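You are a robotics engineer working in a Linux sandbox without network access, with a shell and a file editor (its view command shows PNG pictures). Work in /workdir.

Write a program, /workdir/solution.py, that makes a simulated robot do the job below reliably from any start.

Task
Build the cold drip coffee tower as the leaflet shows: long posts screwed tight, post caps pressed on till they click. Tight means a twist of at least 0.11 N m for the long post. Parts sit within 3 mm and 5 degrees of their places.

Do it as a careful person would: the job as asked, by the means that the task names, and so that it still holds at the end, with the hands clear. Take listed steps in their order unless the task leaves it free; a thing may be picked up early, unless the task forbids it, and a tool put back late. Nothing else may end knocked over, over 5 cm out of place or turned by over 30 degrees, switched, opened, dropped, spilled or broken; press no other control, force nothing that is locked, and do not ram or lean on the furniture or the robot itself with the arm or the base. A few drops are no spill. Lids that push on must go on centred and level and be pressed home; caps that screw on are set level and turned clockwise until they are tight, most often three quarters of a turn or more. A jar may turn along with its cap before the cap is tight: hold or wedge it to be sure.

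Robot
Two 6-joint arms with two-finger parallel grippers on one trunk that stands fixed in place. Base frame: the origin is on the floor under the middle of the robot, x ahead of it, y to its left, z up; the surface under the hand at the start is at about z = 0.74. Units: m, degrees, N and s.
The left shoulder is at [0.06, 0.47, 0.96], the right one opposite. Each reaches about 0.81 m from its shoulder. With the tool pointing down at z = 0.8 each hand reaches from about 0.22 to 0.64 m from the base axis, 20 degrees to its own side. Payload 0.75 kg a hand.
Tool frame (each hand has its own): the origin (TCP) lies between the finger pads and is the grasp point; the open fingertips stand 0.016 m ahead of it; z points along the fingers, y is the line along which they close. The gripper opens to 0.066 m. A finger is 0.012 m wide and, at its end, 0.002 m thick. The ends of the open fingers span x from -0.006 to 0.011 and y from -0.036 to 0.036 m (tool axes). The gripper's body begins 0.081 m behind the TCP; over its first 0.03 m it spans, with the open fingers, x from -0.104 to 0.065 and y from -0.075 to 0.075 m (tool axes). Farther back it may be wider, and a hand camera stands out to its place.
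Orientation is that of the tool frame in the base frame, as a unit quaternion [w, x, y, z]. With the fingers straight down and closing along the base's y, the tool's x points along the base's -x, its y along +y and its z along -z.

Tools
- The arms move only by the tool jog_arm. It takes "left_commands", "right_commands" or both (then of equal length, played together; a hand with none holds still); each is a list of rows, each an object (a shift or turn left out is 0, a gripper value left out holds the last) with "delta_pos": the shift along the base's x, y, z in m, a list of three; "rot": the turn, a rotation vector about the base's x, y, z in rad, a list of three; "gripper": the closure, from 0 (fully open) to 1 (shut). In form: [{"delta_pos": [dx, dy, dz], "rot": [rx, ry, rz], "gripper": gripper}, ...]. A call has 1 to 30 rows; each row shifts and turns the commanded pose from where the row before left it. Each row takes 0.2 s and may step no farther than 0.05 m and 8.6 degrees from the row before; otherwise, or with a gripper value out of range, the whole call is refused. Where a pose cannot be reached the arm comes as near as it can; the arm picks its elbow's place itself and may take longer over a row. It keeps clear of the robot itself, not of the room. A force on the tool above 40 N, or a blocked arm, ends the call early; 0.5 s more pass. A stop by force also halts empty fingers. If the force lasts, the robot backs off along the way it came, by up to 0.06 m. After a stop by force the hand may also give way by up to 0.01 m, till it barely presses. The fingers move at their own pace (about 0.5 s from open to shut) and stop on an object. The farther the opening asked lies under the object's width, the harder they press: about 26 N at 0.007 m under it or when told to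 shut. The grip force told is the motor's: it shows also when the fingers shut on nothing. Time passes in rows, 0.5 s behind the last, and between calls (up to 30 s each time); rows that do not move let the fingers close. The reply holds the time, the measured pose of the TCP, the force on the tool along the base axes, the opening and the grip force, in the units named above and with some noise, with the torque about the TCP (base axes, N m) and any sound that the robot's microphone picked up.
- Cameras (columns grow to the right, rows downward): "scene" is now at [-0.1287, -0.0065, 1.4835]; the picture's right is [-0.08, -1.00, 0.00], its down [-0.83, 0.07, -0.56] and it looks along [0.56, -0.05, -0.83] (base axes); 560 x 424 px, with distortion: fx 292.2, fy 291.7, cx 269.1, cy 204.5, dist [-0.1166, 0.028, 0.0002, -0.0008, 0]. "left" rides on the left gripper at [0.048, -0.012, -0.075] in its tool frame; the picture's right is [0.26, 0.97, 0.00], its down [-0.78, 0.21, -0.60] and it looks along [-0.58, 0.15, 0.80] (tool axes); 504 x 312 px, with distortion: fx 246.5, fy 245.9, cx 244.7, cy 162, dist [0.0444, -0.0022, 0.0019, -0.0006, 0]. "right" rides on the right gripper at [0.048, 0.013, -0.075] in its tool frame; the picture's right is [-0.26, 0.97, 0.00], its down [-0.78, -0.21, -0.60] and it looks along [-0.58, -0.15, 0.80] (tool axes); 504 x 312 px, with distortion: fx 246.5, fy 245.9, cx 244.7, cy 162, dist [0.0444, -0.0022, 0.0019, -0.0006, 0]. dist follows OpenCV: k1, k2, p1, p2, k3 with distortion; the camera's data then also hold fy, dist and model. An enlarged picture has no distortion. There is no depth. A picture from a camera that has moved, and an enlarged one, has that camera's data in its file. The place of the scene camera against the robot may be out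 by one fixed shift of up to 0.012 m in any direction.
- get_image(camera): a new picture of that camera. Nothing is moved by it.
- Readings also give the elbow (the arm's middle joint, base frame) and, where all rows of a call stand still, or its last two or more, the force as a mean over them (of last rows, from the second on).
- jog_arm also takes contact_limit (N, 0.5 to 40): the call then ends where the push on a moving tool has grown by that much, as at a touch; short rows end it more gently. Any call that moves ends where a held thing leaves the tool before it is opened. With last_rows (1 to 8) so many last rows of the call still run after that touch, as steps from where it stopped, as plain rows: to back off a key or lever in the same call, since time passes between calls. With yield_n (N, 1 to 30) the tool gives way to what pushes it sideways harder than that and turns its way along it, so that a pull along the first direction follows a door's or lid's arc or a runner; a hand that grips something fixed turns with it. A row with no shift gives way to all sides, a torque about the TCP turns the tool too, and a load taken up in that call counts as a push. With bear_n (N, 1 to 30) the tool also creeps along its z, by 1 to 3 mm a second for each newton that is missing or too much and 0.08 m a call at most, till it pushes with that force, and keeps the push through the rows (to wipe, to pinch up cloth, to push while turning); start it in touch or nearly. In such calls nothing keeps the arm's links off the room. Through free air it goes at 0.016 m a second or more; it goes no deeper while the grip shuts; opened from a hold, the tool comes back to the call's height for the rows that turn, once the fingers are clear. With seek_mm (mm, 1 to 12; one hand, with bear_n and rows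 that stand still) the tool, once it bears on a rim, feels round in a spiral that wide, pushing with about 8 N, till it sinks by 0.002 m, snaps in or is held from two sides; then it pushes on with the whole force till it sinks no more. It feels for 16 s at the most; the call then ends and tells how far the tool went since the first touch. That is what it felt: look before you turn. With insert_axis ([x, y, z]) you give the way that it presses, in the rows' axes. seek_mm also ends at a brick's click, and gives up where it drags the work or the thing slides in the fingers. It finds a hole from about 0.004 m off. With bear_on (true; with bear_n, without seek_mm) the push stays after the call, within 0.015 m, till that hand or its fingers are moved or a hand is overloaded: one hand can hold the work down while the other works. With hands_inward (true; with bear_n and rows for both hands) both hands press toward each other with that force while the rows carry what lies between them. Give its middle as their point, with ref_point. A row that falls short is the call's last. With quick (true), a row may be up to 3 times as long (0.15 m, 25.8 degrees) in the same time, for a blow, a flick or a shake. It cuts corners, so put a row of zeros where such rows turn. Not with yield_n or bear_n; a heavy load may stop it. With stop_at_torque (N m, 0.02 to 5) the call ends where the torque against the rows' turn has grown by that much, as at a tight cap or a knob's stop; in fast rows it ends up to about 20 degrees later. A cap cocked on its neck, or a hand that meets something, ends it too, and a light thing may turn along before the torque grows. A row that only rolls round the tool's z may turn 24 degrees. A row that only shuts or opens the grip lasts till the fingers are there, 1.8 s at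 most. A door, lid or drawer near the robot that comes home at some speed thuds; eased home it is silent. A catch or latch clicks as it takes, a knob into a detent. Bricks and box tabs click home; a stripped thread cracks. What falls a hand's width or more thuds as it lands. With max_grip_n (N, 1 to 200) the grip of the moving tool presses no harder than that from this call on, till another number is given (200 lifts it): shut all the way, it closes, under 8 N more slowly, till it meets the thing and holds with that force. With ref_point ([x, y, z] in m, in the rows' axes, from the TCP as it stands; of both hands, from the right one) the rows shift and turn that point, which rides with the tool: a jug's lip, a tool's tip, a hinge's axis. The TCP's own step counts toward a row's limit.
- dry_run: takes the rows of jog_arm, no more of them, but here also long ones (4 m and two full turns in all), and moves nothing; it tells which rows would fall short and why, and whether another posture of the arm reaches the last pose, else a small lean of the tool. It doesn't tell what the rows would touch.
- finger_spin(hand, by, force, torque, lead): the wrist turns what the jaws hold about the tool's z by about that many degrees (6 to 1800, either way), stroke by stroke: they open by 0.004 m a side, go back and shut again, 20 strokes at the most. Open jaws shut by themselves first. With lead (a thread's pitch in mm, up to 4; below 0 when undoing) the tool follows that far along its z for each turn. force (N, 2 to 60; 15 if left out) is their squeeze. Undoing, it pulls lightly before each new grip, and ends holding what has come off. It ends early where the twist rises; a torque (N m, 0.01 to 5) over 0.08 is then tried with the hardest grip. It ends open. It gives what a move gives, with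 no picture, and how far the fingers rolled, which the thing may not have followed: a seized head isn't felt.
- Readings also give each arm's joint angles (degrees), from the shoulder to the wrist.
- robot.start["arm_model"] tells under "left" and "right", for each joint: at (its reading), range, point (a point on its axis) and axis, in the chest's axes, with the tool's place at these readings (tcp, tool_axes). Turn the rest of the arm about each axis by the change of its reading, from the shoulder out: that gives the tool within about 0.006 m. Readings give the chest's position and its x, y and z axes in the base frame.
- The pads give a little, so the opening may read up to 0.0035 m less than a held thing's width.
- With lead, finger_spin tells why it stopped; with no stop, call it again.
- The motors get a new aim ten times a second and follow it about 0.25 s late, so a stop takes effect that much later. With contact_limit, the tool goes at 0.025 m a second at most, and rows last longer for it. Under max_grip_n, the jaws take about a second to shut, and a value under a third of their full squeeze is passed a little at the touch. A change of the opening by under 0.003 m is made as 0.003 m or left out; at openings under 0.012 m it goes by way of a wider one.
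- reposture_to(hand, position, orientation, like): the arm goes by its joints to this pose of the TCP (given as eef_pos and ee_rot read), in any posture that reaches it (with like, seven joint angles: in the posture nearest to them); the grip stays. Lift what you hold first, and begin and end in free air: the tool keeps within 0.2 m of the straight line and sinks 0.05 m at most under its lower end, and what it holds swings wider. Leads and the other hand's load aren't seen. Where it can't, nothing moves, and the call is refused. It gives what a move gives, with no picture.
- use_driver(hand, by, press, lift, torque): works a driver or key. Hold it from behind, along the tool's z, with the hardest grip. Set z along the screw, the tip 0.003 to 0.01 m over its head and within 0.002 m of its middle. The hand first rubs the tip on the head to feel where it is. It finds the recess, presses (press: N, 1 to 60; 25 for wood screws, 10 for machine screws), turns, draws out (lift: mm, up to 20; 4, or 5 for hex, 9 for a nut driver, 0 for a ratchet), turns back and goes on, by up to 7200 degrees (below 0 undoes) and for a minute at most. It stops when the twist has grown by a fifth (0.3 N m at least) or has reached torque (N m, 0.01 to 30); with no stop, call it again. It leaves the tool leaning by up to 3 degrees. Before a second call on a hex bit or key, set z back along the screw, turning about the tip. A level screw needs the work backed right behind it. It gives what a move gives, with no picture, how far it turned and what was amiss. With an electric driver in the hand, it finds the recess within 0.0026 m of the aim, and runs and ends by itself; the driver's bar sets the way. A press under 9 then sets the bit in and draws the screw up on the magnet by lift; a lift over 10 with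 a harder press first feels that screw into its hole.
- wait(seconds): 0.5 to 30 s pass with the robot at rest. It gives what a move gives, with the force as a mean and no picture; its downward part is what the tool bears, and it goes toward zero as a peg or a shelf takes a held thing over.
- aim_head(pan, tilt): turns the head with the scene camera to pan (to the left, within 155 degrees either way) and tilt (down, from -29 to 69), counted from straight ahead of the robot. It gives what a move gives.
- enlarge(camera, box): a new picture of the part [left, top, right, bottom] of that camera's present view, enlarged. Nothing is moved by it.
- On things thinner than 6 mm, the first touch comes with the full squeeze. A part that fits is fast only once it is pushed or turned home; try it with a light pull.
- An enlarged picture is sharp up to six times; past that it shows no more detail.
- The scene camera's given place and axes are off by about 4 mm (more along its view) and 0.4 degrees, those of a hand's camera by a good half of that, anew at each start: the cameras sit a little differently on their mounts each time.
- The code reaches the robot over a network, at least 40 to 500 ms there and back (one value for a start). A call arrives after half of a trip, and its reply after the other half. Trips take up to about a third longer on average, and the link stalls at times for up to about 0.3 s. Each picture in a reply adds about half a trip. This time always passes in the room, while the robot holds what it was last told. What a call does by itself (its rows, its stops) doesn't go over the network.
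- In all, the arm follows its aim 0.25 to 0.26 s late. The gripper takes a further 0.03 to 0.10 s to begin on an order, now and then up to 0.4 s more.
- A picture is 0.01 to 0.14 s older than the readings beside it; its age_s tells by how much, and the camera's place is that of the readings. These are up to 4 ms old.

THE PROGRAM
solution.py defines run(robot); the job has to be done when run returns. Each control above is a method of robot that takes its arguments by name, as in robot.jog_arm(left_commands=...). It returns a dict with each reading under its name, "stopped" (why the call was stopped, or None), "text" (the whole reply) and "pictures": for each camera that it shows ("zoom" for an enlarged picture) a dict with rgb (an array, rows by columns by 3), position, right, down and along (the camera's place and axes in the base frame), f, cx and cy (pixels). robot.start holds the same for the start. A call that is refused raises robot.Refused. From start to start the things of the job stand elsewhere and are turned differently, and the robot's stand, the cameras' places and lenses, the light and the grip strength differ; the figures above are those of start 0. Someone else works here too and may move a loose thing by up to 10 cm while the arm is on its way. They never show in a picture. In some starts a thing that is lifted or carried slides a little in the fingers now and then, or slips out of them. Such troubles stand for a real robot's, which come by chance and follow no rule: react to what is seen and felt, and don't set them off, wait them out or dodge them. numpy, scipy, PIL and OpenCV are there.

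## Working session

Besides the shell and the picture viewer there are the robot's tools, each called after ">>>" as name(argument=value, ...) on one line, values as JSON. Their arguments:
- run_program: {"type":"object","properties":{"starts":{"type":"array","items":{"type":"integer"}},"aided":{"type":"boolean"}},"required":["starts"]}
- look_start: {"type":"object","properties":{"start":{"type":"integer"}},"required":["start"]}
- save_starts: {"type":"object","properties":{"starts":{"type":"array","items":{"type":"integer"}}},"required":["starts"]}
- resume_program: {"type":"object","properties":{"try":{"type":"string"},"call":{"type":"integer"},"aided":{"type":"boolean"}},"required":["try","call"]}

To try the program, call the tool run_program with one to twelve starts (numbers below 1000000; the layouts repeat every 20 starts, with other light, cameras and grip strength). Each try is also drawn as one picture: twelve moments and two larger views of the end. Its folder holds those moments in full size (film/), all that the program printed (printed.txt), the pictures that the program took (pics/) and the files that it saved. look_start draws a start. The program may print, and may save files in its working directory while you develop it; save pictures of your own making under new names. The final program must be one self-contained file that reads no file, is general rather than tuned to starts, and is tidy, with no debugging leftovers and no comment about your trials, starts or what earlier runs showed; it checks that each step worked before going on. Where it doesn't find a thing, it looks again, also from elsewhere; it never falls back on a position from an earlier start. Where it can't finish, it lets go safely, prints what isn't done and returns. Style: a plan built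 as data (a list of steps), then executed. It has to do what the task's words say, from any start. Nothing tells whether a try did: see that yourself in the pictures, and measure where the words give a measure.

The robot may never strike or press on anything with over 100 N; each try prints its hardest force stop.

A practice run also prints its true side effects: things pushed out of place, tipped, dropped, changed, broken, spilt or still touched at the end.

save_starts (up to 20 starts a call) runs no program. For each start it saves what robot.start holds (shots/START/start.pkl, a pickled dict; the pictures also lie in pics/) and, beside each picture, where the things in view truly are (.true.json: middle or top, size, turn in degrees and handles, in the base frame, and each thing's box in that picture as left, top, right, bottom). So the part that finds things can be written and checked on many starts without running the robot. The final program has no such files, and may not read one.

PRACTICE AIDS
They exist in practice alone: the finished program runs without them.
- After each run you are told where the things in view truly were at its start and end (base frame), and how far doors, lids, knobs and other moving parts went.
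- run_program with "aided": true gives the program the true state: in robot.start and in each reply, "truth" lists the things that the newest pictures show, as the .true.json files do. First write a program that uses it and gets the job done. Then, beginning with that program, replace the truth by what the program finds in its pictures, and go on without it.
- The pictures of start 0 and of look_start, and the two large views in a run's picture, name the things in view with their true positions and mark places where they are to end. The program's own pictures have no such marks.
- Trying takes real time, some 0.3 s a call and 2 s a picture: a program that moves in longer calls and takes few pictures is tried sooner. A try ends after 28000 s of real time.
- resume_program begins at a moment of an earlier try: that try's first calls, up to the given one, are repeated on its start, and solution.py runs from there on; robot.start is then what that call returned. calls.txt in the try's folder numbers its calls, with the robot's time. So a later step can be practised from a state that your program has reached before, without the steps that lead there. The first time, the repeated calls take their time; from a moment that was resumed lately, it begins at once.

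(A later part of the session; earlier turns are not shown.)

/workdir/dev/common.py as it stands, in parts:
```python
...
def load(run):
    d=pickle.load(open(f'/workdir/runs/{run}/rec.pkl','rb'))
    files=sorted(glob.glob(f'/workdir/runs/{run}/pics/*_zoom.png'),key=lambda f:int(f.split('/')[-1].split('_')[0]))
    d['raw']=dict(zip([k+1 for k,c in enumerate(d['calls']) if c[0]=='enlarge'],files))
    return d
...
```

View /workdir/pics/a.png

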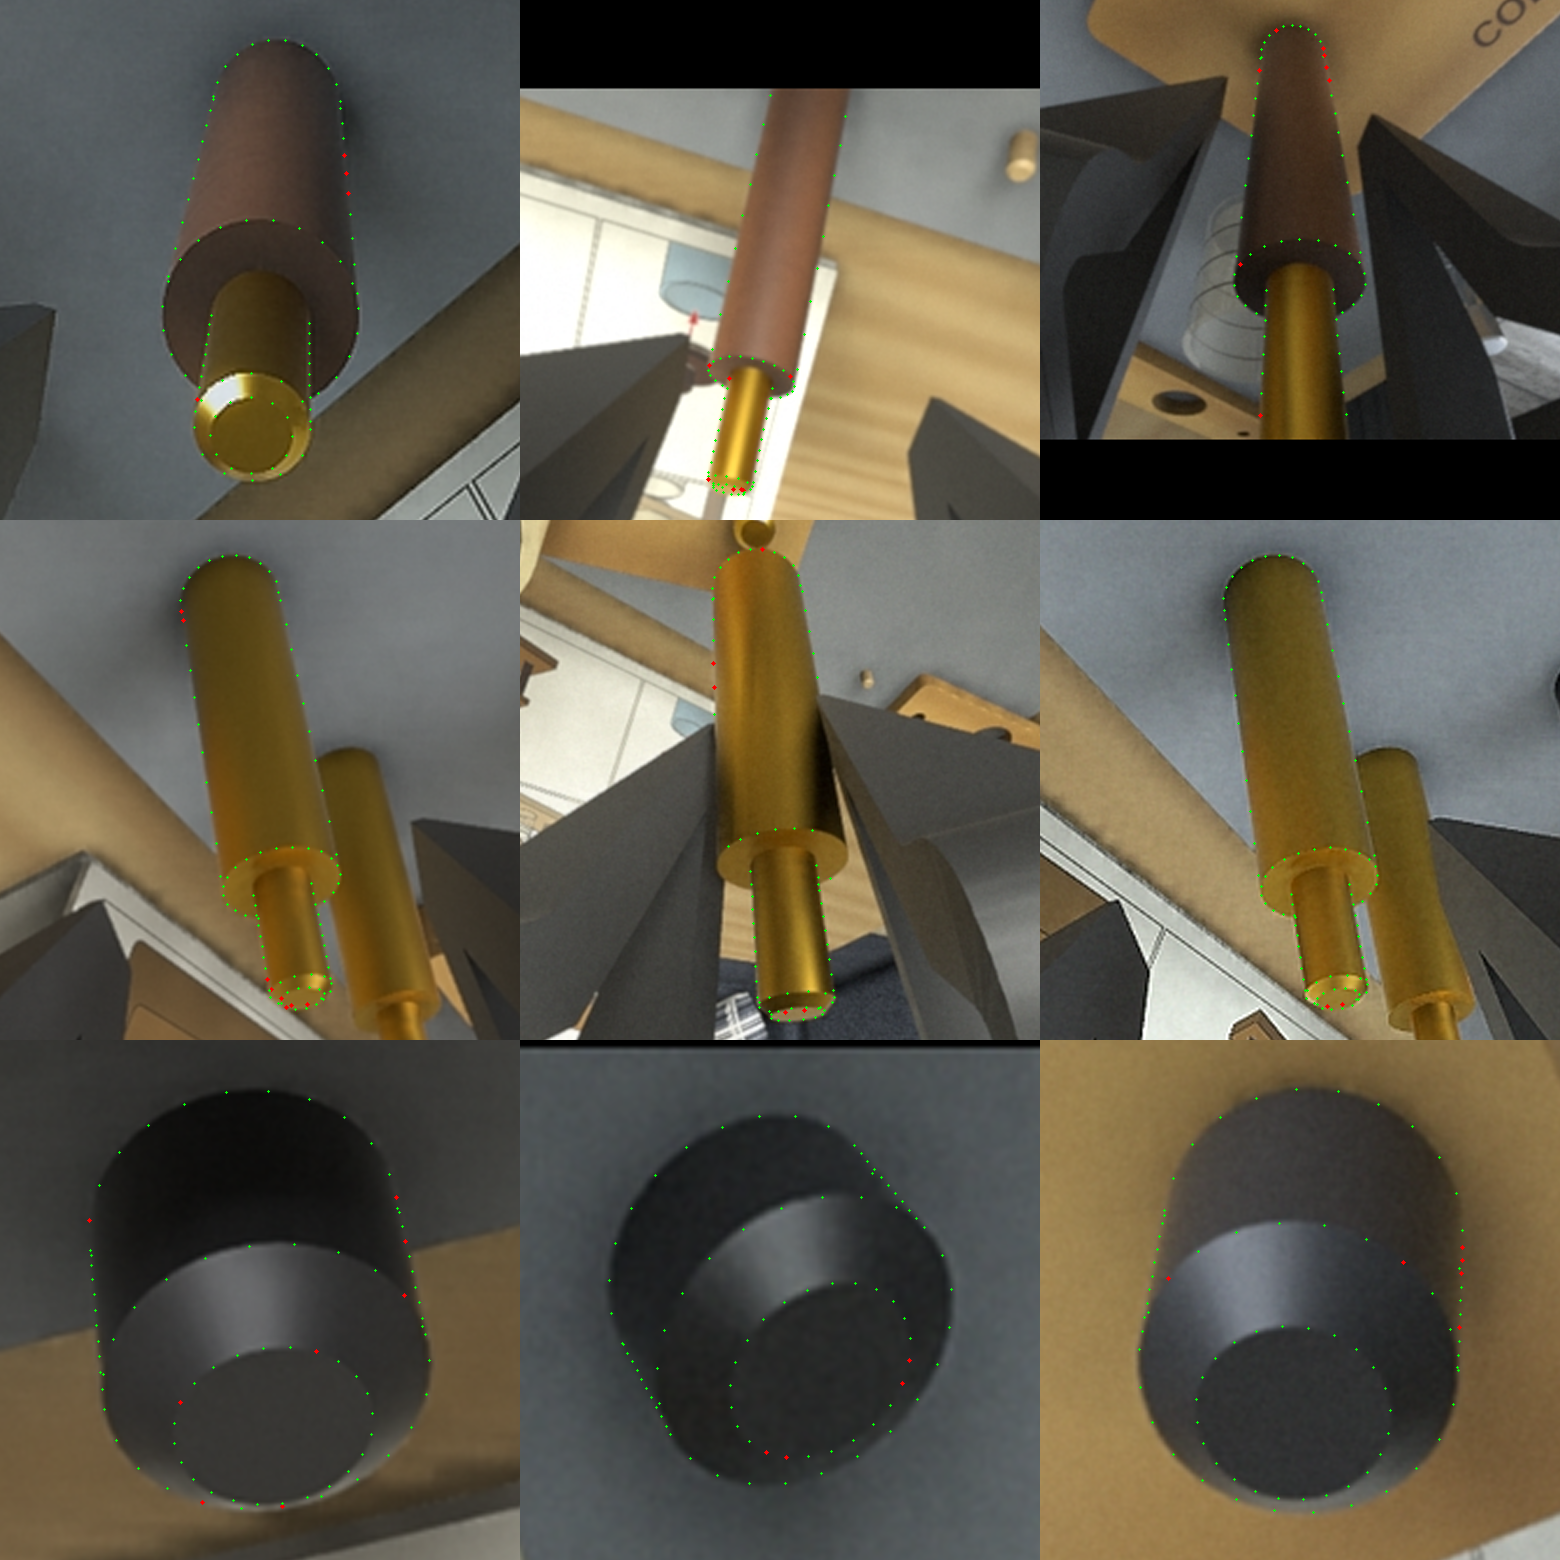

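```bash
cd /workdir; for r in runs/01[45]_start*; do echo == $r; grep -h "SETBACK" $r/log.txt | cut -c1-150; grep -B1 -h "wiggled" $r/log.txt | grep -v move | cut -c1-120 | head -0; grep -h "STEP put\|stage\|wiggled" $r/log.txt | grep -B2 wiggled | grep -v "^--" | cut -c1-110 | head -24; done
```

```text
== runs/014_start0
[633 1120] SETBACK press home: first cap the cap has not clicked home
[668 1242] SETBACK put on: first short post the short post is not where it was
[699 1357] SETBACK put on: second long post there is no way to carry the long post
[718 1426] SETBACK put on: first long post the long post is not where it was
[741 1505] SETBACK put on: first long post the long post is not where it was
[760 1576] SETBACK put on: first long post the left arm was stopped: stopped in row 17 (left hand): the force on the tool passed its limit at 40 N (th
[781 1653] SETBACK put on: first long post the right arm was stopped: stopped in row 17 (right hand): the force on the tool passed its limit at 41 N (
[793 1661] SETBACK put on: first long post the base is not in sight
[803 1700] SETBACK put on: first long post the base is not in sight
[178 342] STEP put on: second long post cpu 37
[203 392] stage 1 [-0.92 -0.21  0.09  1.48 -3.89  8.16]
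[204 398] wiggled [-1.42 -0.06  0.07  1.6  -4.66  7.91]
[213 412] stage 1 [-0.62 -0.18  0.27  0.88 -2.73  6.93]
[214 418] wiggled [ 0.03  0.1   0.14 -0.52  0.33  0.12]
== runs/014_start2
[575 778] SETBACK put on: upper shelf there is no way to carry the shelf
[587 787] SETBACK put on: upper shelf there is no way to carry the shelf
[599 795] SETBACK put on: upper shelf there is no way to carry the shelf
[610 803] SETBACK put on: upper shelf there is no way to carry the shelf
[620 809] SETBACK put on: upper shelf there is no way to carry the shelf
[630 815] SETBACK put on: upper shelf there is no way to carry the shelf
[40 93] STEP put on: first long post cpu 28
[67 129] stage 1 [-0.25 -0.24 -0.22  0.77 -1.29  8.92]
[68 135] wiggled [-1.15 -0.61 -0.01  2.37 -3.96  8.43]
== runs/014_start3
[643 1138] SETBACK press home: first cap the cap has not clicked home
[678 1194] SETBACK press home: first cap the cap has not clicked home
[712 1249] SETBACK press home: first cap the cap has not clicked home
[749 1308] SETBACK press home: first cap the cap has not clicked home
[784 1362] SETBACK press home: first cap the cap has not clicked home
[818 1414] SETBACK press home: first cap the cap has not clicked home
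[143 273] STEP put on: second long post cpu 29
[171 339] stage 1 [ 0.17 -0.57 -0.17  1.24  0.34  7.07]
[172 345] wiggled [ 0.04 -0.73 -0.26  1.8  -0.67  6.96]
[579 1031] STEP put on: first cap cpu 77
[614 1091] stage -5 [ 1.49 -0.68 -0.04  1.37  3.83  5.46]
[615 1097] wiggled [ 0.51 -0.43  0.26  0.36  0.95 -1.22]
== runs/014_start5
[596 875] SETBACK put on: first cap there is no way to carry the cap
[607 884] SETBACK put on: first cap there is no way to carry the cap
[618 893] SETBACK put on: first cap there is no way to carry the cap
[629 901] SETBACK put on: first cap there is no way to carry the cap
[640 910] SETBACK put on: first cap there is no way to carry the cap
[651 918] SETBACK put on: first cap there is no way to carry the cap
[65 121] STEP put on: first long post cpu 24
[89 158] stage 1 [-0.36 -0.36  0.29  1.86 -2.07  8.46]
[90 164] wiggled [-0.34 -0.74  0.05  1.91 -2.43  7.68]
[202 328] stage 1 [ 0.06 -0.36 -0.02  0.72  1.14  5.18]
[203 330] stage -5 [ 0.12 -0.88 -0.08  2.67  1.19  2.9 ]
[204 336] wiggled [-0.43 -0.07  0.73  0.65  1.45 -1.54]
[277 451] STEP put on: carafe cpu 40
[313 499] stage -5 [ 0.15  1.13  0.24 -3.56 -0.59  7.31]
[314 504] wiggled [-0.09  1.97 -0.21 -7.73 -0.06  7.08]
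[323 516] stage -5 [ 0.21  0.4  -0.04 -0.16  2.01  2.59]
[324 522] wiggled [ 0.27  0.77  0.07 -3.1   2.86  3.36]
[331 531] stage -5 [ 0.31  0.54  0.13 -2.71  0.32  6.5 ]
[332 537] wiggled [-0.02  0.33  0.15 -1.77  0.08  2.2 ]
== runs/014_start7
[314 442] SETBACK put on: carafe the carafe is not where it was
[734 920] SETBACK put on: first cap a pose is out of reach of the right arm
[737 924] SETBACK put on: first cap there is no room to put the cap down
[739 928] SETBACK put on: first cap there is no room to put the cap down
[741 933] SETBACK put on: first cap there is no room to put the cap down
[743 937] SETBACK put on: first cap there is no room to put the cap down
[745 941] SETBACK put on: first cap there is no room to put the cap down
== runs/014_start8
[589 759] SETBACK press home: first cap the cap has not clicked home
[625 874] SETBACK put on: first short post no short post is in sight
[660 988] SETBACK put on: first short post no short post is in sight
[692 1088] SETBACK put on: first short post the short post is not where it was
[708 1118] SETBACK put on: first short post the short post is not where it was
[724 1148] SETBACK put on: first short post the short post is not where it was
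[748 1188] SETBACK put on: first short post the fingers did not close on the short post
== runs/015_start0
[680 1180] STEP put on: water cup cpu 84
[714 1237] stage 12 [ 0.18 -1.28  0.07  2.87 -2.11 21.09]
[715 1243] wiggled [ 0.32  0.25 -0.09  0.56  1.25  8.39]
[716 1246] stage -5 [ 0.3  -0.73  0.43  0.78  1.    1.94]
[717 1252] wiggled [ 0.36 -0.21 -0.23 -0.05  1.21 -5.54]
== runs/015_start1
[89 174] SETBACK put on: first long post the long post does not go into its place
[433 684] SETBACK put on: filter cup the filter cup is not where it was
[40 91] STEP put on: first long post cpu 19
[68 132] stage 1 [-0.59 -0.56  0.04  1.76 -2.82  8.07]
[69 138] wiggled [-1.3  -1.31 -0.09  4.4  -6.03  7.68]
[78 150] stage 1 [-0.61 -0.71  0.01  2.84 -3.25  8.12]
[79 156] wiggled [-0.95 -0.61  0.08  3.28 -3.59  7.77]
[87 166] stage 1 [-0.53 -0.74  0.02  2.36 -1.52  8.59]
[88 172] wiggled [-0.99 -0.95  0.21  5.69 -4.95  8.46]
[367 588] STEP put on: lower shelf cpu 45
[403 640] stage 19 [-0.57 -0.95 -0.26  0.86 -2.67 28.34]
[404 646] wiggled [-0.82 -1.19 -0.2   1.55 -3.45 28.15]
[473 742] stage 12 [-0.09 -0.08  0.19  1.06 -0.8   9.02]
[474 744] stage -5 [ 0.65  0.56  0.36 -0.82  1.31  2.31]
[475 750] wiggled [ 0.8   0.63  0.28 -1.6   1.22  2.2 ]
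== runs/015_start2
[502 783] SETBACK put on: stem filter no stem filter is in sight
[539 890] SETBACK put on: stem filter no stem filter is in sight
[576 997] SETBACK put on: stem filter no stem filter is in sight
[612 1104] SETBACK put on: stem filter no stem filter is in sight
[648 1211] SETBACK put on: stem filter no stem filter is in sight
[684 1319] SETBACK put on: stem filter no stem filter is in sight
[322 478] STEP put on: filter cup cpu 51
[357 519] stage 12 [-0.21 -0.09 -0.    0.92 -0.55 17.13]
[358 525] wiggled [ 0.06  0.31  0.11 -0.98  0.83 11.68]
== runs/015_start4
[171 250] STEP put on: second long post cpu 32
[197 284] stage 1 [-0.69 -0.5   0.45  1.66 -4.32  8.54]
[198 290] wiggled [-0.96 -0.45  0.5   1.48 -4.95  8.4 ]
[280 414] STEP put on: carafe cpu 37
[315 456] stage -5 [ 0.39 -0.3  -0.04  0.65  1.39  3.87]
[316 461] wiggled [ 0.66 -0.12  0.23  1.16  1.94  0.48]
[322 466] STEP put on: lower shelf cpu 43
[353 502] stage 19 [ 0.28  0.69 -0.49 -1.34  0.67 24.99]
[354 508] wiggled [ 0.22 -0.13  0.1  -0.33  0.22 21.25]
== runs/015_start6
[178 288] SETBACK put on: second long post the long post does not sit in its place
[195 307] SETBACK put on: second long post the long post is not where it was
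[233 419] SETBACK put on: second long post no long post is in sight
[271 535] SETBACK put on: second long post no long post is in sight
[308 649] SETBACK put on: second long post no long post is in sight
[345 763] SETBACK put on: second long post no long post is in sight
[146 231] STEP put on: second long post cpu 29
[169 268] stage 1 [ 0.35 -0.44  0.08  2.09  1.91  5.62]
[170 274] wiggled [ 0.99 -0.07 -0.82  3.53  3.    4.84]
[171 276] stage -5 [ 1.29 -0.61 -0.06  4.98  5.46  3.81]
[172 282] wiggled [ 1.12 -0.49 -0.43  6.73  5.63  1.83]
== runs/015_start9
[403 621] stage 12 [-0.29  0.33  0.25 -0.92  1.45 17.18]
[404 625] stage -5 [-0.4   0.03  0.14  0.26  2.31  1.9 ]
[405 631] wiggled [-0.81  0.01 -0.28 -1.48 -0.91  1.09]
[411 636] STEP put on: first short post cpu 54
[447 683] stage 7 [ 0.51 -0.3   0.18  0.78  1.83 14.79]
[448 689] wiggled [-0.33  0.06 -0.16  0.69 -1.19  6.91]
```

```bash
cd /workdir; python3 - <<'E'
import pickle,glob,collections
C=collections.Counter(); ex={}
for f in sorted(glob.glob('runs/01[2-6]_start*/rec.pkl')):
    d=pickle.load(open(f,'rb'))
    for i,(n,k,r) in enumerate(d['calls']):
        for key in r:
            C[key]+=1; ex.setdefault(key,(f,i,str(r[key])[:200]))
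        if r.get('stopped'): C['STOP '+r['stopped'][:60]]+=1
        if r.get('heard'): C['HEARD '+str(r['heard'])[:60]]+=1
for k,v in C.items():
    if v<3000: print(v,k,ex.get(k,''))
E
cat dev/body.py | head -40
```

```text
56 0.87 times; it has an f, cx and cy of its own ('runs/012_start0/rec.pkl', 1, '')
29 4.27 times; it has an f, cx and cy of its own ('runs/012_start0/rec.pkl', 5, '')
30 4.64 times; it has an f, cx and cy of its own ('runs/012_start0/rec.pkl', 7, '')
26 4.63 times; it has an f, cx and cy of its own ('runs/012_start0/rec.pkl', 9, '')
28 4.23 times; it has an f, cx and cy of its own ('runs/012_start0/rec.pkl', 11, '')
24 1.32 times; it has an f, cx and cy of its own ('runs/012_start0/rec.pkl', 15, '')
18 1.48 times; it has an f, cx and cy of its own ('runs/012_start0/rec.pkl', 17, '')
25 1.31 times; it has an f, cx and cy of its own ('runs/012_start0/rec.pkl', 19, '')
13 1.27 times; it has an f, cx and cy of its own ('runs/012_start0/rec.pkl', 21, '')
5 1.92 times; it has an f, cx and cy of its own ('runs/012_start0/rec.pkl', 26, '')
26 1.29 times; it has an f, cx and cy of its own ('runs/012_start0/rec.pkl', 33, '')
16 1.17 times; it has an f, cx and cy of its own ('runs/012_start0/rec.pkl', 35, '')
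18 1.28 times; it has an f, cx and cy of its own ('runs/012_start0/rec.pkl', 38, '')
9 1.98 times; it has an f, cx and cy of its own ('runs/012_start0/rec.pkl', 40, '')
753 left_mean force ('runs/012_start0/rec.pkl', 43, '[-0.65, 0.62, 1.94]')
753 right_mean force ('runs/012_start0/rec.pkl', 43, '[7.54, 0.22, 4.0]')
9 1.38 times; it has an f, cx and cy of its own ('runs/012_start0/rec.pkl', 44, '')
855 1.02 times; it has an f, cx and cy of its own ('runs/012_start0/rec.pkl', 47, '')
6 5.84 times; it has an f, cx and cy of its own ('runs/012_start0/rec.pkl', 54, '')
72 4.41 times; it has an f, cx and cy of its own ('runs/012_start0/rec.pkl', 57, '')
33 4.47 times; it has an f, cx and cy of its own ('runs/012_start0/rec.pkl', 60, '')
17 1.37 times; it has an f, cx and cy of its own ('runs/012_start0/rec.pkl', 71, '')
38 4.72 times; it has an f, cx and cy of its own ('runs/012_start0/rec.pkl', 72, '')
4 1.94 times; it has an f, cx and cy of its own ('runs/012_start0/rec.pkl', 76, '')
10 1.15 times; it has an f, cx and cy of its own ('runs/012_start0/rec.pkl', 79, '')
5 4.78 times; it has an f, cx and cy of its own ('runs/012_start0/rec.pkl', 117, '')
2 stopped in row 18 (right hand) ('runs/012_start0/rec.pkl', 124, 'the torque grew by the amount asked; the commanded pose is now the measured one')
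2 STOP stopped in row 18 (right hand): the torque grew by the amoun 
9 1.95 times; it has an f, cx and cy of its own ('runs/012_start0/rec.pkl', 139, '')
18 1.14 times; it has an f, cx and cy of its own ('runs/012_start0/rec.pkl', 142, '')
14 1.06 times; it has an f, cx and cy of its own ('runs/012_start0/rec.pkl', 147, '')
13 1.21 times; it has an f, cx and cy of its own ('runs/012_start0/rec.pkl', 150, '')
9 5.75 times; it has an f, cx and cy of its own ('runs/012_start0/rec.pkl', 151, '')
37 4.42 times; it has an f, cx and cy of its own ('runs/012_start0/rec.pkl', 154, '')
14 1.50 times; it has an f, cx and cy of its own ('runs/012_start0/rec.pkl', 168, '')
40 4.62 times; it has an f, cx and cy of its own ('runs/012_start0/rec.pkl', 169, '')
7 1.99 times; it has an f, cx and cy of its own ('runs/012_start0/rec.pkl', 171, '')
11 1.16 times; it has an f, cx and cy of its own ('runs/012_start0/rec.pkl', 174, '')
6 stopped in row 19 (left hand) ('runs/012_start0/rec.pkl', 216, 'the torque grew by the amount asked; the commanded pose is now the measured one')
6 STOP stopped in row 19 (left hand): the torque grew by the amount 
10 4.67 times; it has an f, cx and cy of its own ('runs/012_start0/rec.pkl', 225, '')
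14 1.44 times; it has an f, cx and cy of its own ('runs/012_start0/rec.pkl', 231, '')
7 1.13 times; it has an f, cx and cy of its own ('runs/012_start0/rec.pkl', 239, '')
7 5.79 times; it has an f, cx and cy of its own ('runs/012_start0/rec.pkl', 243, '')
1 4.84 times; it has an f, cx and cy of its own ('runs/012_start0/rec.pkl', 246, '')
9 4.89 times; it has an f, cx and cy of its own ('runs/012_start0/rec.pkl', 249, '')
14 1.26 times; it has an f, cx and cy of its own ('runs/012_start0/rec.pkl', 259, '')
17 4.95 times; it has an f, cx and cy of its own ('runs/012_start0/rec.pkl', 260, '')
16 1.11 times; it has an f, cx and cy of its own ('runs/012_start0/rec.pkl', 274, '')
16 4.30 times; it has an f, cx and cy of its own ('runs/012_start0/rec.pkl', 275, '')
14 4.94 times; it has an f, cx and cy of its own ('runs/012_start0/rec.pkl', 278, '')
7 5.07 times; it has an f, cx and cy of its own ('runs/012_start0/rec.pkl', 281, '')
21 1.36 times; it has an f, cx and cy of its own ('runs/012_start0/rec.pkl', 293, '')
22 5.26 times; it has an f, cx and cy of its own ('runs/012_start0/rec.pkl', 294, '')
21 1.51 times; it has an f, cx and cy of its own ('runs/012_start0/rec.pkl', 297, '')
8 1.22 times; it has an f, cx and cy of its own ('runs/012_start0/rec.pkl', 303, '')
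6 1.45 times; it has an f, cx and cy of its own ('runs/012_start0/rec.pkl', 306, '')
8 5.77 times; it has an f, cx and cy of its own ('runs/012_start0/rec.pkl', 307, '')
29 1.30 times; it has an f, cx and cy of its own ('runs/012_start0/rec.pkl', 309, '')
15 5.17 times; it has an f, cx and cy of its own ('runs/012_start0/rec.pkl', 310, '')
20 5.25 times; it has an f, cx and cy of its own ('runs/012_start0/rec.pkl', 313, '')
9 1.61 times; it has an f, cx and cy of its own ('runs/012_start0/rec.pkl', 323, '')
2 1.86 times; it has an f, cx and cy of its own ('runs/012_start0/rec.pkl', 327, '')
15 1.49 times; it has an f, cx and cy of its own ('runs/012_start0/rec.pkl', 330, '')
19 1.46 times; it has an f, cx and cy of its own ('runs/012_start0/rec.pkl', 334, '')
11 1.79 times; it has an f, cx and cy of its own ('runs/012_start0/rec.pkl', 337, '')
7 5.70 times; it has an f, cx and cy of its own ('runs/012_start0/rec.pkl', 338, '')
10 1.65 times; it has an f, cx and cy of its own ('runs/012_start0/rec.pkl', 340, '')
5 5.04 times; it has an f, cx and cy of its own ('runs/012_start0/rec.pkl', 341, '')
5 1.66 times; it has an f, cx and cy of its own ('runs/012_start0/rec.pkl', 343, '')
4 5.93 times; it has an f, cx and cy of its own ('runs/012_start0/rec.pkl', 358, '')
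3 2.04 times; it has an f, cx and cy of its own ('runs/012_start0/rec.pkl', 362, '')
11 1.53 times; it has an f, cx and cy of its own ('runs/012_start0/rec.pkl', 372, '')
8 5.72 times; it has an f, cx and cy of its own ('runs/012_start0/rec.pkl', 373, '')
12 1.24 times; it has an f, cx and cy of its own ('runs/012_start0/rec.pkl', 375, '')
9 4.37 times; it has an f, cx and cy of its own ('runs/012_start0/rec.pkl', 376, '')
35 4.32 times; it has an f, cx and cy of its own ('runs/012_start0/rec.pkl', 379, '')
1 2.32 times; it has an f, cx and cy of its own ('runs/012_start0/rec.pkl', 390, '')
3 4.58 times; it has an f, cx and cy of its own ('runs/012_start0/rec.pkl', 391, '')
26 1.03 times; it has an f, cx and cy of its own ('runs/012_start0/rec.pkl', 399, '')
20 1.18 times; it has an f, cx and cy of its own ('runs/012_start0/rec.pkl', 402, '')
5 5.86 times; it has an f, cx and cy of its own ('runs/012_start0/rec.pkl', 403, '')
16 4.38 times; it has an f, cx and cy of its own ('runs/012_start0/rec.pkl', 406, '')
36 4.39 times; it has an f, cx and cy of its own ('runs/012_start0/rec.pkl', 409, '')
4 1.91 times; it has an f, cx and cy of its own ('runs/012_start0/rec.pkl', 420, '')
43 4.59 times; it has an f, cx and cy of its own ('runs/012_start0/rec.pkl', 421, '')
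10 5.00 times; it has an f, cx and cy of its own ('runs/012_start0/rec.pkl', 435, '')
13 4.73 times; it has an f, cx and cy of its own ('runs/012_start0/rec.pkl', 439, '')
1 4.85 times; it has an f, cx and cy of its own ('runs/012_start0/rec.pkl', 442, '')
21 1.10 times; it has an f, cx and cy of its own ('runs/012_start0/rec.pkl', 454, '')
3 4.97 times; it has an f, cx and cy of its own ('runs/012_start0/rec.pkl', 455, '')
12 4.80 times; it has an f, cx and cy of its own ('runs/012_start6/rec.pkl', 5, '')
5 5.24 times; it has an f, cx and cy of its own ('runs/012_start6/rec.pkl', 7, '')
2 5.23 times; it has an f, cx and cy of its own ('runs/012_start6/rec.pkl', 10, '')
21 4.77 times; it has an f, cx and cy of its own ('runs/012_start6/rec.pkl', 11, '')
7 1.93 times; it has an f, cx and cy of its own ('runs/012_start6/rec.pkl', 15, '')
10 1.42 times; it has an f, cx and cy of its own ('runs/012_start6/rec.pkl', 17, '')
12 1.23 times; it has an f, cx and cy of its own ('runs/012_start6/rec.pkl', 21, '')
5 2.19 times; it has an f, cx and cy of its own ('runs/012_start6/rec.pkl', 24, '')
25 1.19 times; it has an f, cx and cy of its own ('runs/012_start6/rec.pkl', 35, '')
5 5.83 times; it has an f, cx and cy of its own ('runs/012_start6/rec.pkl', 55, '')
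2 4.53 times; it has an f, cx and cy of its own ('runs/012_start6/rec.pkl', 58, '')
5 4.74 times; it has an f, cx and cy of its own ('runs/012_start6/rec.pkl', 61, '')
8 1.70 times; it has an f, cx and cy of its own ('runs/012_start6/rec.pkl', 72, '')
9 4.99 times; it has an f, cx and cy of its own ('runs/012_start6/rec.pkl', 73, '')
9 5.05 times; it has an f, cx and cy of its own ('runs/012_start6/rec.pkl', 107, '')
9 stopped in row 20 (right hand) ('runs/012_start6/rec.pkl', 123, 'the torque grew by the amount asked; the commanded pose is now the measured one')
9 STOP stopped in row 20 (right hand): the torque grew by the amoun 
9 1.40 times; it has an f, cx and cy of its own ('runs/012_start6/rec.pkl', 137, '')
4 5.92 times; it has an f, cx and cy of its own ('runs/012_start6/rec.pkl', 147, '')
21 4.33 times; it has an f, cx and cy of its own ('runs/012_start6/rec.pkl', 150, '')
20 1.52 times; it has an f, cx and cy of its own ('runs/012_start6/rec.pkl', 161, '')
11 4.75 times; it has an f, cx and cy of its own ('runs/012_start6/rec.pkl', 162, '')
8 1.69 times; it has an f, cx and cy of its own ('runs/012_start6/rec.pkl', 164, '')
15 1.05 times; it has an f, cx and cy of its own ('runs/012_start6/rec.pkl', 167, '')
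14 4.81 times; it has an f, cx and cy of its own ('runs/012_start6/rec.pkl', 195, '')
3 4.87 times; it has an f, cx and cy of its own ('runs/012_start6/rec.pkl', 204, '')
6 stopped in row 19 (right hand) ('runs/012_start6/rec.pkl', 210, 'the torque grew by the amount asked; the commanded pose is now the measured one')
6 STOP stopped in row 19 (right hand): the torque grew by the amoun 
1 4.92 times; it has an f, cx and cy of its own ('runs/012_start6/rec.pkl', 219, '')
3 5.94 times; it has an f, cx and cy of its own ('runs/012_start6/rec.pkl', 235, '')
2 5.31 times; it has an f, cx and cy of its own ('runs/012_start7/rec.pkl', 7, '')
20 5.30 times; it has an f, cx and cy of its own ('runs/012_start7/rec.pkl', 9, '')
3 4.91 times; it has an f, cx and cy of its own ('runs/012_start7/rec.pkl', 11, '')
3 4.86 times; it has an f, cx and cy of its own ('runs/012_start7/rec.pkl', 12, '')
2 1.74 times; it has an f, cx and cy of its own ('runs/012_start7/rec.pkl', 19, '')
4 2.23 times; it has an f, cx and cy of its own ('runs/012_start7/rec.pkl', 24, '')
16 1.35 times; it has an f, cx and cy of its own ('runs/012_start7/rec.pkl', 42, '')
5 4.44 times; it has an f, cx and cy of its own ('runs/012_start7/rec.pkl', 55, '')
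7 4.82 times; it has an f, cx and cy of its own ('runs/012_start7/rec.pkl', 58, '')
6 1.68 times; it has an f, cx and cy of its own ('runs/012_start7/rec.pkl', 73, '')
4 4.70 times; it has an f, cx and cy of its own ('runs/012_start7/rec.pkl', 74, '')
28 5.11 times; it has an f, cx and cy of its own ('runs/012_start8/rec.pkl', 7, '')
14 5.10 times; it has an f, cx and cy of its own ('runs/012_start8/rec.pkl', 9, '')
3 4.68 times; it has an f, cx and cy of its own ('runs/012_start8/rec.pkl', 11, '')
5 2.00 times; it has an f, cx and cy of its own ('runs/012_start8/rec.pkl', 26, '')
150 1.47 times; it has an f, cx and cy of its own ('runs/012_start8/rec.pkl', 31, '')
5 1.96 times; it has an f, cx and cy of its own ('runs/012_start8/rec.pkl', 40, '')
54 4.65 times; it has an f, cx and cy of its own ('runs/012_start8/rec.pkl', 57, '')
23 4.76 times; it has an f, cx and cy of its own ('runs/012_start8/rec.pkl', 60, '')
6 5.06 times; it has an f, cx and cy of its own ('runs/012_start8/rec.pkl', 118, '')
15 1.67 times; it has an f, cx and cy of its own ('runs/012_start8/rec.pkl', 141, '')
46 4.40 times; it has an f, cx and cy of its own ('runs/012_start8/rec.pkl', 156, '')
34 4.60 times; it has an f, cx and cy of its own ('runs/012_start8/rec.pkl', 159, '')
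2 4.88 times; it has an f, cx and cy of its own ('runs/012_start8/rec.pkl', 214, '')
3 stopped in row 20 (left hand) ('runs/012_start8/rec.pkl', 222, 'the torque grew by the amount asked; the commanded pose is now the measured one')
3 STOP stopped in row 20 (left hand): the torque grew by the amount 
11 1.57 times; it has an f, cx and cy of its own ('runs/012_start8/rec.pkl', 246, '')
7 5.85 times; it has an f, cx and cy of its own ('runs/012_start8/rec.pkl', 247, '')
3 5.19 times; it has an f, cx and cy of its own ('runs/012_start8/rec.pkl', 250, '')
2 5.40 times; it has an f, cx and cy of its own ('runs/012_start8/rec.pkl', 264, '')
3 4.98 times; it has an f, cx and cy of its own ('runs/012_start8/rec.pkl', 282, '')
2 5.68 times; it has an f, cx and cy of its own ('runs/012_start8/rec.pkl', 298, '')
7 1.56 times; it has an f, cx and cy of its own ('runs/012_start8/rec.pkl', 301, '')
12 5.78 times; it has an f, cx and cy of its own ('runs/012_start8/rec.pkl', 311, '')
6 5.65 times; it has an f, cx and cy of its own ('runs/012_start8/rec.pkl', 314, '')
13 1.39 times; it has an f, cx and cy of its own ('runs/012_start8/rec.pkl', 328, '')
1 5.67 times; it has an f, cx and cy of its own ('runs/012_start8/rec.pkl', 329, '')
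9 1.78 times; it has an f, cx and cy of its own ('runs/012_start8/rec.pkl', 333, '')
6 5.91 times; it has an f, cx and cy of its own ('runs/012_start8/rec.pkl', 343, '')
9 1.59 times; it has an f, cx and cy of its own ('runs/012_start8/rec.pkl', 345, '')
6 5.20 times; it has an f, cx and cy of its own ('runs/012_start8/rec.pkl', 346, '')
6 1.64 times; it has an f, cx and cy of its own ('runs/012_start8/rec.pkl', 348, '')
1 5.49 times; it has an f, cx and cy of its own ('runs/012_start8/rec.pkl', 349, '')
6 2.01 times; it has an f, cx and cy of its own ('runs/012_start8/rec.pkl', 362, '')
1 1.83 times; it has an f, cx and cy of its own ('runs/012_start8/rec.pkl', 366, '')
31 4.35 times; it has an f, cx and cy of its own ('runs/012_start8/rec.pkl', 379, '')
15 4.50 times; it has an f, cx and cy of its own ('runs/012_start8/rec.pkl', 382, '')
13 1.07 times; it has an f, cx and cy of its own ('runs/012_start8/rec.pkl', 399, '')
46 4.36 times; it has an f, cx and cy of its own ('runs/012_start8/rec.pkl', 409, '')
10 4.51 times; it has an f, cx and cy of its own ('runs/012_start8/rec.pkl', 412, '')
4 4.90 times; it has an f, cx and cy of its own ('runs/012_start8/rec.pkl', 424, '')
1 5.59 times; it has an f, cx and cy of its own ('runs/012_start8/rec.pkl', 439, '')
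8 1.04 times; it has an f, cx and cy of its own ('runs/012_start8/rec.pkl', 458, '')
< truncated lines 175-194 >
...013_start2/rec.pkl', 12, '')
30 4.09 times; it has an f, cx and cy of its own ('runs/013_start3/rec.pkl', 5, '')
18 4.08 times; it has an f, cx and cy of its own ('runs/013_start3/rec.pkl', 6, '')
6 4.25 times; it has an f, cx and cy of its own ('runs/013_start3/rec.pkl', 7, '')
3 4.10 times; it has an f, cx and cy of its own ('runs/013_start3/rec.pkl', 9, '')
1 3.65 times; it has an f, cx and cy of its own ('runs/013_start3/rec.pkl', 11, '')
15 3.67 times; it has an f, cx and cy of its own ('runs/013_start3/rec.pkl', 12, '')
23 4.18 times; it has an f, cx and cy of its own ('runs/013_start4/rec.pkl', 5, '')
12 4.52 times; it has an f, cx and cy of its own ('runs/013_start4/rec.pkl', 8, '')
24 4.46 times; it has an f, cx and cy of its own ('runs/013_start4/rec.pkl', 9, '')
14 4.31 times; it has an f, cx and cy of its own ('runs/013_start5/rec.pkl', 6, '')
54 4.66 times; it has an f, cx and cy of its own ('runs/013_start5/rec.pkl', 8, '')
40 4.22 times; it has an f, cx and cy of its own ('runs/013_start5/rec.pkl', 11, '')
3 5.13 times; it has an f, cx and cy of its own ('runs/013_start6/rec.pkl', 5, '')
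24 5.12 times; it has an f, cx and cy of its own ('runs/013_start6/rec.pkl', 6, '')
14 4.96 times; it has an f, cx and cy of its own ('runs/013_start6/rec.pkl', 10, '')
2 5.02 times; it has an f, cx and cy of its own ('runs/013_start7/rec.pkl', 5, '')
25 5.09 times; it has an f, cx and cy of its own ('runs/013_start7/rec.pkl', 6, '')
1 5.37 times; it has an f, cx and cy of its own ('runs/013_start7/rec.pkl', 8, '')
4 4.69 times; it has an f, cx and cy of its own ('runs/013_start7/rec.pkl', 11, '')
15 5.03 times; it has an f, cx and cy of its own ('runs/013_start8/rec.pkl', 9, '')
12 4.71 times; it has an f, cx and cy of its own ('runs/013_start8/rec.pkl', 12, '')
5 4.56 times; it has an f, cx and cy of its own ('runs/013_start9/rec.pkl', 9, '')
11 4.17 times; it has an f, cx and cy of its own ('runs/013_start9/rec.pkl', 11, '')
26 1.33 times; it has an f, cx and cy of its own ('runs/014_start0/rec.pkl', 14, '')
5 1.97 times; it has an f, cx and cy of its own ('runs/014_start0/rec.pkl', 25, '')
2 2.47 times; it has an f, cx and cy of its own ('runs/014_start0/rec.pkl', 42, '')
2 2.12 times; it has an f, cx and cy of its own ('runs/014_start0/rec.pkl', 50, '')
2 2.44 times; it has an f, cx and cy of its own ('runs/014_start0/rec.pkl', 64, '')
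8 4.26 times; it has an f, cx and cy of its own ('runs/014_start0/rec.pkl', 72, '')
11 1.20 times; it has an f, cx and cy of its own ('runs/014_start0/rec.pkl', 79, '')
5 5.87 times; it has an f, cx and cy of its own ('runs/014_start0/rec.pkl', 88, '')
1 4.83 times; it has an f, cx and cy of its own ('runs/014_start0/rec.pkl', 165, '')
4 1.43 times; it has an f, cx and cy of its own ('runs/014_start0/rec.pkl', 297, '')
24 1.12 times; it has an f, cx and cy of its own ('runs/014_start0/rec.pkl', 348, '')
9 1.54 times; it has an f, cx and cy of its own ('runs/014_start0/rec.pkl', 380, '')
3 5.64 times; it has an f, cx and cy of its own ('runs/014_start0/rec.pkl', 433, '')
9 1.08 times; it has an f, cx and cy of its own ('runs/014_start0/rec.pkl', 466, '')
5 5.74 times; it has an f, cx and cy of its own ('runs/014_start0/rec.pkl', 473, '')
3 5.80 times; it has an f, cx and cy of its own ('runs/014_start0/rec.pkl', 514, '')
7 1.80 times; it has an f, cx and cy of its own ('runs/014_start0/rec.pkl', 529, '')
2 2.49 times; it has an f, cx and cy of its own ('runs/014_start0/rec.pkl', 582, '')
5 2.03 times; it has an f, cx and cy of its own ('runs/014_start0/rec.pkl', 609, '')
4 2.52 times; it has an f, cx and cy of its own ('runs/014_start0/rec.pkl', 612, '')
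302 stops so far ('runs/014_start0/rec.pkl', 623, '1, the hardest at 40 N')
8 stopped in row 2 (left hand) ('runs/014_start0/rec.pkl', 623, 'the force on the tool passed its limit at 40 N (the readings are from after the stop); the commanded pose is now the measured one')
8 STOP stopped in row 2 (left hand): the force on the tool passed i 
2 4.55 times; it has an f, cx and cy of its own ('runs/014_start0/rec.pkl', 667, '')
2 stopped in row 17 (left hand) ('runs/014_start0/rec.pkl', 759, 'the force on the tool passed its limit at 40 N (the readings are from after the stop); the commanded pose is now the measured one')
1 STOP stopped in row 17 (left hand): the force on the tool passed  
1 stopped in row 17 (right hand) ('runs/014_start0/rec.pkl', 780, 'the force on the tool passed its limit at 41 N (the readings are from after the stop); the commanded pose is now the measured one')
1 STOP stopped in row 17 (right hand): the force on the tool passed 
2 3.68 times; it has an f, cx and cy of its own ('runs/014_start2/rec.pkl', 5, '')
9 3.70 times; it has an f, cx and cy of its own ('runs/014_start2/rec.pkl', 6, '')
15 3.99 times; it has an f, cx and cy of its own ('runs/014_start2/rec.pkl', 7, '')
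27 4.05 times; it has an f, cx and cy of its own ('runs/014_start2/rec.pkl', 8, '')
12 4.00 times; it has an f, cx and cy of its own ('runs/014_start2/rec.pkl', 9, '')
18 4.06 times; it has an f, cx and cy of its own ('runs/014_start2/rec.pkl', 10, '')
4 3.74 times; it has an f, cx and cy of its own ('runs/014_start2/rec.pkl', 12, '')
8 1.34 times; it has an f, cx and cy of its own ('runs/014_start2/rec.pkl', 14, '')
1 5.44 times; it has an f, cx and cy of its own ('runs/014_start2/rec.pkl', 55, '')
1 stopped in row 18 (left hand) ('runs/014_start2/rec.pkl', 136, 'the torque grew by the amount asked; the commanded pose is now the measured one')
1 STOP stopped in row 18 (left hand): the torque grew by the amount 
3 3.72 times; it has an f, cx and cy of its own ('runs/014_start2/rec.pkl', 156, '')
2 5.48 times; it has an f, cx and cy of its own ('runs/014_start2/rec.pkl', 169, '')
1 5.55 times; it has an f, cx and cy of its own ('runs/014_start2/rec.pkl', 276, '')
10 1.25 times; it has an f, cx and cy of its own ('runs/014_start2/rec.pkl', 293, '')
25 4.28 times; it has an f, cx and cy of its own ('runs/014_start2/rec.pkl', 315, '')
7 5.81 times; it has an f, cx and cy of its own ('runs/014_start2/rec.pkl', 354, '')
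5 1.60 times; it has an f, cx and cy of its own ('runs/014_start2/rec.pkl', 396, '')
4 1.58 times; it has an f, cx and cy of its own ('runs/014_start2/rec.pkl', 399, '')
3 5.69 times; it has an f, cx and cy of its own ('runs/014_start2/rec.pkl', 400, '')
3 1.62 times; it has an f, cx and cy of its own ('runs/014_start2/rec.pkl', 429, '')
2 5.60 times; it has an f, cx and cy of its own ('runs/014_start2/rec.pkl', 433, '')
1 5.66 times; it has an f, cx and cy of its own ('runs/014_start2/rec.pkl', 463, '')
16 1.55 times; it has an f, cx and cy of its own ('runs/014_start2/rec.pkl', 465, '')
3 1.63 times; it has an f, cx and cy of its own ('runs/014_start2/rec.pkl', 481, '')
14 1.09 times; it has an f, cx and cy of its own ('runs/014_start2/rec.pkl', 507, '')
23 4.12 times; it has an f, cx and cy of its own ('runs/014_start3/rec.pkl', 6, '')
17 4.24 times; it has an f, cx and cy of its own ('runs/014_start3/rec.pkl', 7, '')
2 3.61 times; it has an f, cx and cy of its own ('runs/014_start3/rec.pkl', 11, '')
5 2.02 times; it has an f, cx and cy of its own ('runs/014_start3/rec.pkl', 18, '')
7 1.41 times; it has an f, cx and cy of its own ('runs/014_start3/rec.pkl', 28, '')
3 4.11 times; it has an f, cx and cy of its own ('runs/014_start3/rec.pkl', 140, '')
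16 3.64 times; it has an f, cx and cy of its own ('runs/014_start3/rec.pkl', 141, '')
2 5.63 times; it has an f, cx and cy of its own ('runs/014_start3/rec.pkl', 157, '')
6 4.79 times; it has an f, cx and cy of its own ('runs/014_start3/rec.pkl', 293, '')
3 1.81 times; it has an f, cx and cy of its own ('runs/014_start3/rec.pkl', 389, '')
2 1.75 times; it has an f, cx and cy of its own ('runs/014_start3/rec.pkl', 394, '')
4 2.24 times; it has an f, cx and cy of its own ('runs/014_start3/rec.pkl', 397, '')
1 5.53 times; it has an f, cx and cy of its own ('runs/014_start3/rec.pkl', 443, '')
3 2.05 times; it has an f, cx and cy of its own ('runs/014_start3/rec.pkl', 473, '')
25 4.34 times; it has an f, cx and cy of its own ('runs/014_start3/rec.pkl', 527, '')
8 5.08 times; it has an f, cx and cy of its own ('runs/014_start3/rec.pkl', 530, '')
1 5.15 times; it has an f, cx and cy of its own ('runs/014_start3/rec.pkl', 561, '')
3 2.16 times; it has an f, cx and cy of its own ('runs/014_start3/rec.pkl', 597, '')
7 5.71 times; it has an f, cx and cy of its own ('runs/014_start3/rec.pkl', 623, '')
26 stopped in row 2 (right hand) ('runs/014_start3/rec.pkl', 633, 'the force on the tool passed its limit at 40 N (the readings are from after the stop); the commanded pose is now the measured one')
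26 STOP stopped in row 2 (right hand): the force on the tool passed  
8 2.53 times; it has an f, cx and cy of its own ('runs/014_start3/rec.pkl', 657, '')
10 heard ('runs/014_start3/rec.pkl', 738, 'snap')
9 HEARD snap 
10 4.19 times; it has an f, cx and cy of its own ('runs/014_start5/rec.pkl', 63, '')
16 4.20 times; it has an f, cx and cy of its own ('runs/014_start5/rec.pkl', 177, '')
4 5.76 times; it has an f, cx and cy of its own ('runs/014_start5/rec.pkl', 400, '')
4 5.01 times; it has an f, cx and cy of its own ('runs/014_start7/rec.pkl', 5, '')
14 5.38 times; it has an f, cx and cy of its own ('runs/014_start7/rec.pkl', 8, '')
12 5.27 times; it has an f, cx and cy of its own ('runs/014_start7/rec.pkl', 10, '')
1 2.33 times; it has an f, cx and cy of its own ('runs/014_start7/rec.pkl', 23, '')
10 5.18 times; it has an f, cx and cy of its own ('runs/014_start7/rec.pkl', 59, '')
2 5.14 times; it has an f, cx and cy of its own ('runs/014_start7/rec.pkl', 198, '')
2 4.54 times; it has an f, cx and cy of its own ('runs/014_start7/rec.pkl', 222, '')
3 5.34 times; it has an f, cx and cy of its own ('runs/014_start7/rec.pkl', 356, '')
2 5.95 times; it has an f, cx and cy of its own ('runs/014_start7/rec.pkl', 452, '')
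2 5.43 times; it has an f, cx and cy of its own ('runs/014_start7/rec.pkl', 475, '')
2 1.72 times; it has an f, cx and cy of its own ('runs/014_start7/rec.pkl', 482, '')
2 5.90 times; it has an f, cx and cy of its own ('runs/014_start7/rec.pkl', 492, '')
4 5.82 times; it has an f, cx and cy of its own ('runs/014_start7/rec.pkl', 649, '')
2 2.26 times; it has an f, cx and cy of its own ('runs/014_start7/rec.pkl', 719, '')
4 1.71 times; it has an f, cx and cy of its own ('runs/014_start8/rec.pkl', 71, '')
1 stopped in row 21 (right hand) ('runs/014_start8/rec.pkl', 231, 'the torque grew by the amount asked; the commanded pose is now the measured one')
1 STOP stopped in row 21 (right hand): the torque grew by the amoun 
7 5.32 times; it has an f, cx and cy of its own ('runs/014_start8/rec.pkl', 271, '')
7 4.45 times; it has an f, cx and cy of its own ('runs/014_start8/rec.pkl', 364, '')
4 2.48 times; it has an f, cx and cy of its own ('runs/014_start8/rec.pkl', 539, '')
2 1.85 times; it has an f, cx and cy of its own ('runs/014_start8/rec.pkl', 563, '')
3 5.73 times; it has an f, cx and cy of its own ('runs/014_start8/rec.pkl', 567, '')
5 right hand out of reach, approached as far as the arm can ('runs/014_start8/rec.pkl', 688, "row 23 (row 23: the arm would meet the robot's body; short by 0.006 m and 7.0 degrees)")
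3 2.21 times; it has an f, cx and cy of its own ('runs/015_start0/rec.pkl', 45, '')
1 2.45 times; it has an f, cx and cy of its own ('runs/015_start0/rec.pkl', 64, '')
1 1.90 times; it has an f, cx and cy of its own ('runs/015_start0/rec.pkl', 606, '')
2 2.13 times; it has an f, cx and cy of its own ('runs/015_start0/rec.pkl', 623, '')
2 5.89 times; it has an f, cx and cy of its own ('runs/015_start0/rec.pkl', 647, '')
3 2.08 times; it has an f, cx and cy of its own ('runs/015_start0/rec.pkl', 678, '')
3 2.06 times; it has an f, cx and cy of its own ('runs/015_start0/rec.pkl', 744, '')
1 STOP stopped in row 17 (left hand): the torque grew by the amount 
18 5.28 times; it has an f, cx and cy of its own ('runs/015_start1/rec.pkl', 208, '')
1 stopped in row 3 (right hand) ('runs/015_start1/rec.pkl', 314, 'the torque grew by the amount asked; the commanded pose is now the measured one')
1 STOP stopped in row 3 (right hand): the torque grew by the amount 
1 5.47 times; it has an f, cx and cy of its own ('runs/015_start1/rec.pkl', 354, '')
1 5.46 times; it has an f, cx and cy of its own ('runs/015_start1/rec.pkl', 366, '')
5 4.49 times; it has an f, cx and cy of its own ('runs/015_start1/rec.pkl', 393, '')
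5 5.33 times; it has an f, cx and cy of its own ('runs/015_start1/rec.pkl', 440, '')
3 2.15 times; it has an f, cx and cy of its own ('runs/015_start1/rec.pkl', 665, '')
1 1.88 times; it has an f, cx and cy of its own ('runs/015_start1/rec.pkl', 744, '')
3 2.11 times; it has an f, cx and cy of its own ('runs/015_start1/rec.pkl', 760, '')
1 3.75 times; it has an f, cx and cy of its own ('runs/015_start2/rec.pkl', 11, '')
1 5.50 times; it has an f, cx and cy of its own ('runs/015_start2/rec.pkl', 55, '')
1 5.56 times; it has an f, cx and cy of its own ('runs/015_start2/rec.pkl', 263, '')
1 left hand out of reach, approached as far as the arm can ('runs/015_start2/rec.pkl', 424, "row 4 (row 4: the arm would meet the robot's body; short by 0.003 m and 0.0 degrees)")
2 the left wrist leant on something, up to 4 N ('runs/015_start2/rec.pkl', 424, '')
1 HEARD thud 
1 4.16 times; it has an f, cx and cy of its own ('runs/015_start4/rec.pkl', 5, '')
1 4.48 times; it has an f, cx and cy of its own ('runs/015_start4/rec.pkl', 10, '')
8 4.07 times; it has an f, cx and cy of its own ('runs/015_start4/rec.pkl', 63, '')
1 5.61 times; it has an f, cx and cy of its own ('runs/015_start4/rec.pkl', 184, '')
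2 4.43 times; it has an f, cx and cy of its own ('runs/015_start4/rec.pkl', 368, '')
1 2.17 times; it has an f, cx and cy of its own ('runs/015_start4/rec.pkl', 630, '')
2 1.73 times; it has an f, cx and cy of its own ('runs/015_start4/rec.pkl', 743, '')
1 5.29 times; it has an f, cx and cy of its own ('runs/015_start6/rec.pkl', 202, '')
2 5.16 times; it has an f, cx and cy of its own ('runs/015_start6/rec.pkl', 239, '')
1 1.82 times; it has an f, cx and cy of its own ('runs/015_start9/rec.pkl', 494, '')
1 5.52 times; it has an f, cx and cy of its own ('runs/015_start9/rec.pkl', 518, '')
1 1.84 times; it has an f, cx and cy of its own ('runs/015_start9/rec.pkl', 575, '')
from common import *
import re
o=pickle.load(open('/workdir/runs/016_start0/probe.pkl','rb'))
for side,start,text in o[:40]:
    m=re.search(r'\(row (\d+): ([^;]*); short by ([\d.]+) m and ([\d.]+)',text)
    if not m: print(side,start[:3,3],text[:80]); continue
    k=int(m[1]); tool=shifted(start,[-.01*(k-2)+float(m[3]),0,0]); q=joints_for(side,tool)
    P=apply(tool,hand_points(.066)); low=P[P[:,2]<.99]
    print(side,start[1:3,3],'z',np.round(tool[:3,2],1),'x',np.round(tool[:2,0],0),'tcp x %.3f'%tool[0,3],'wrist',np.round(links(side,q)[2]*1000),'rearmost',np.round(low[low[:,0].argmin()]*1000),m[2][:32],m[4])
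```

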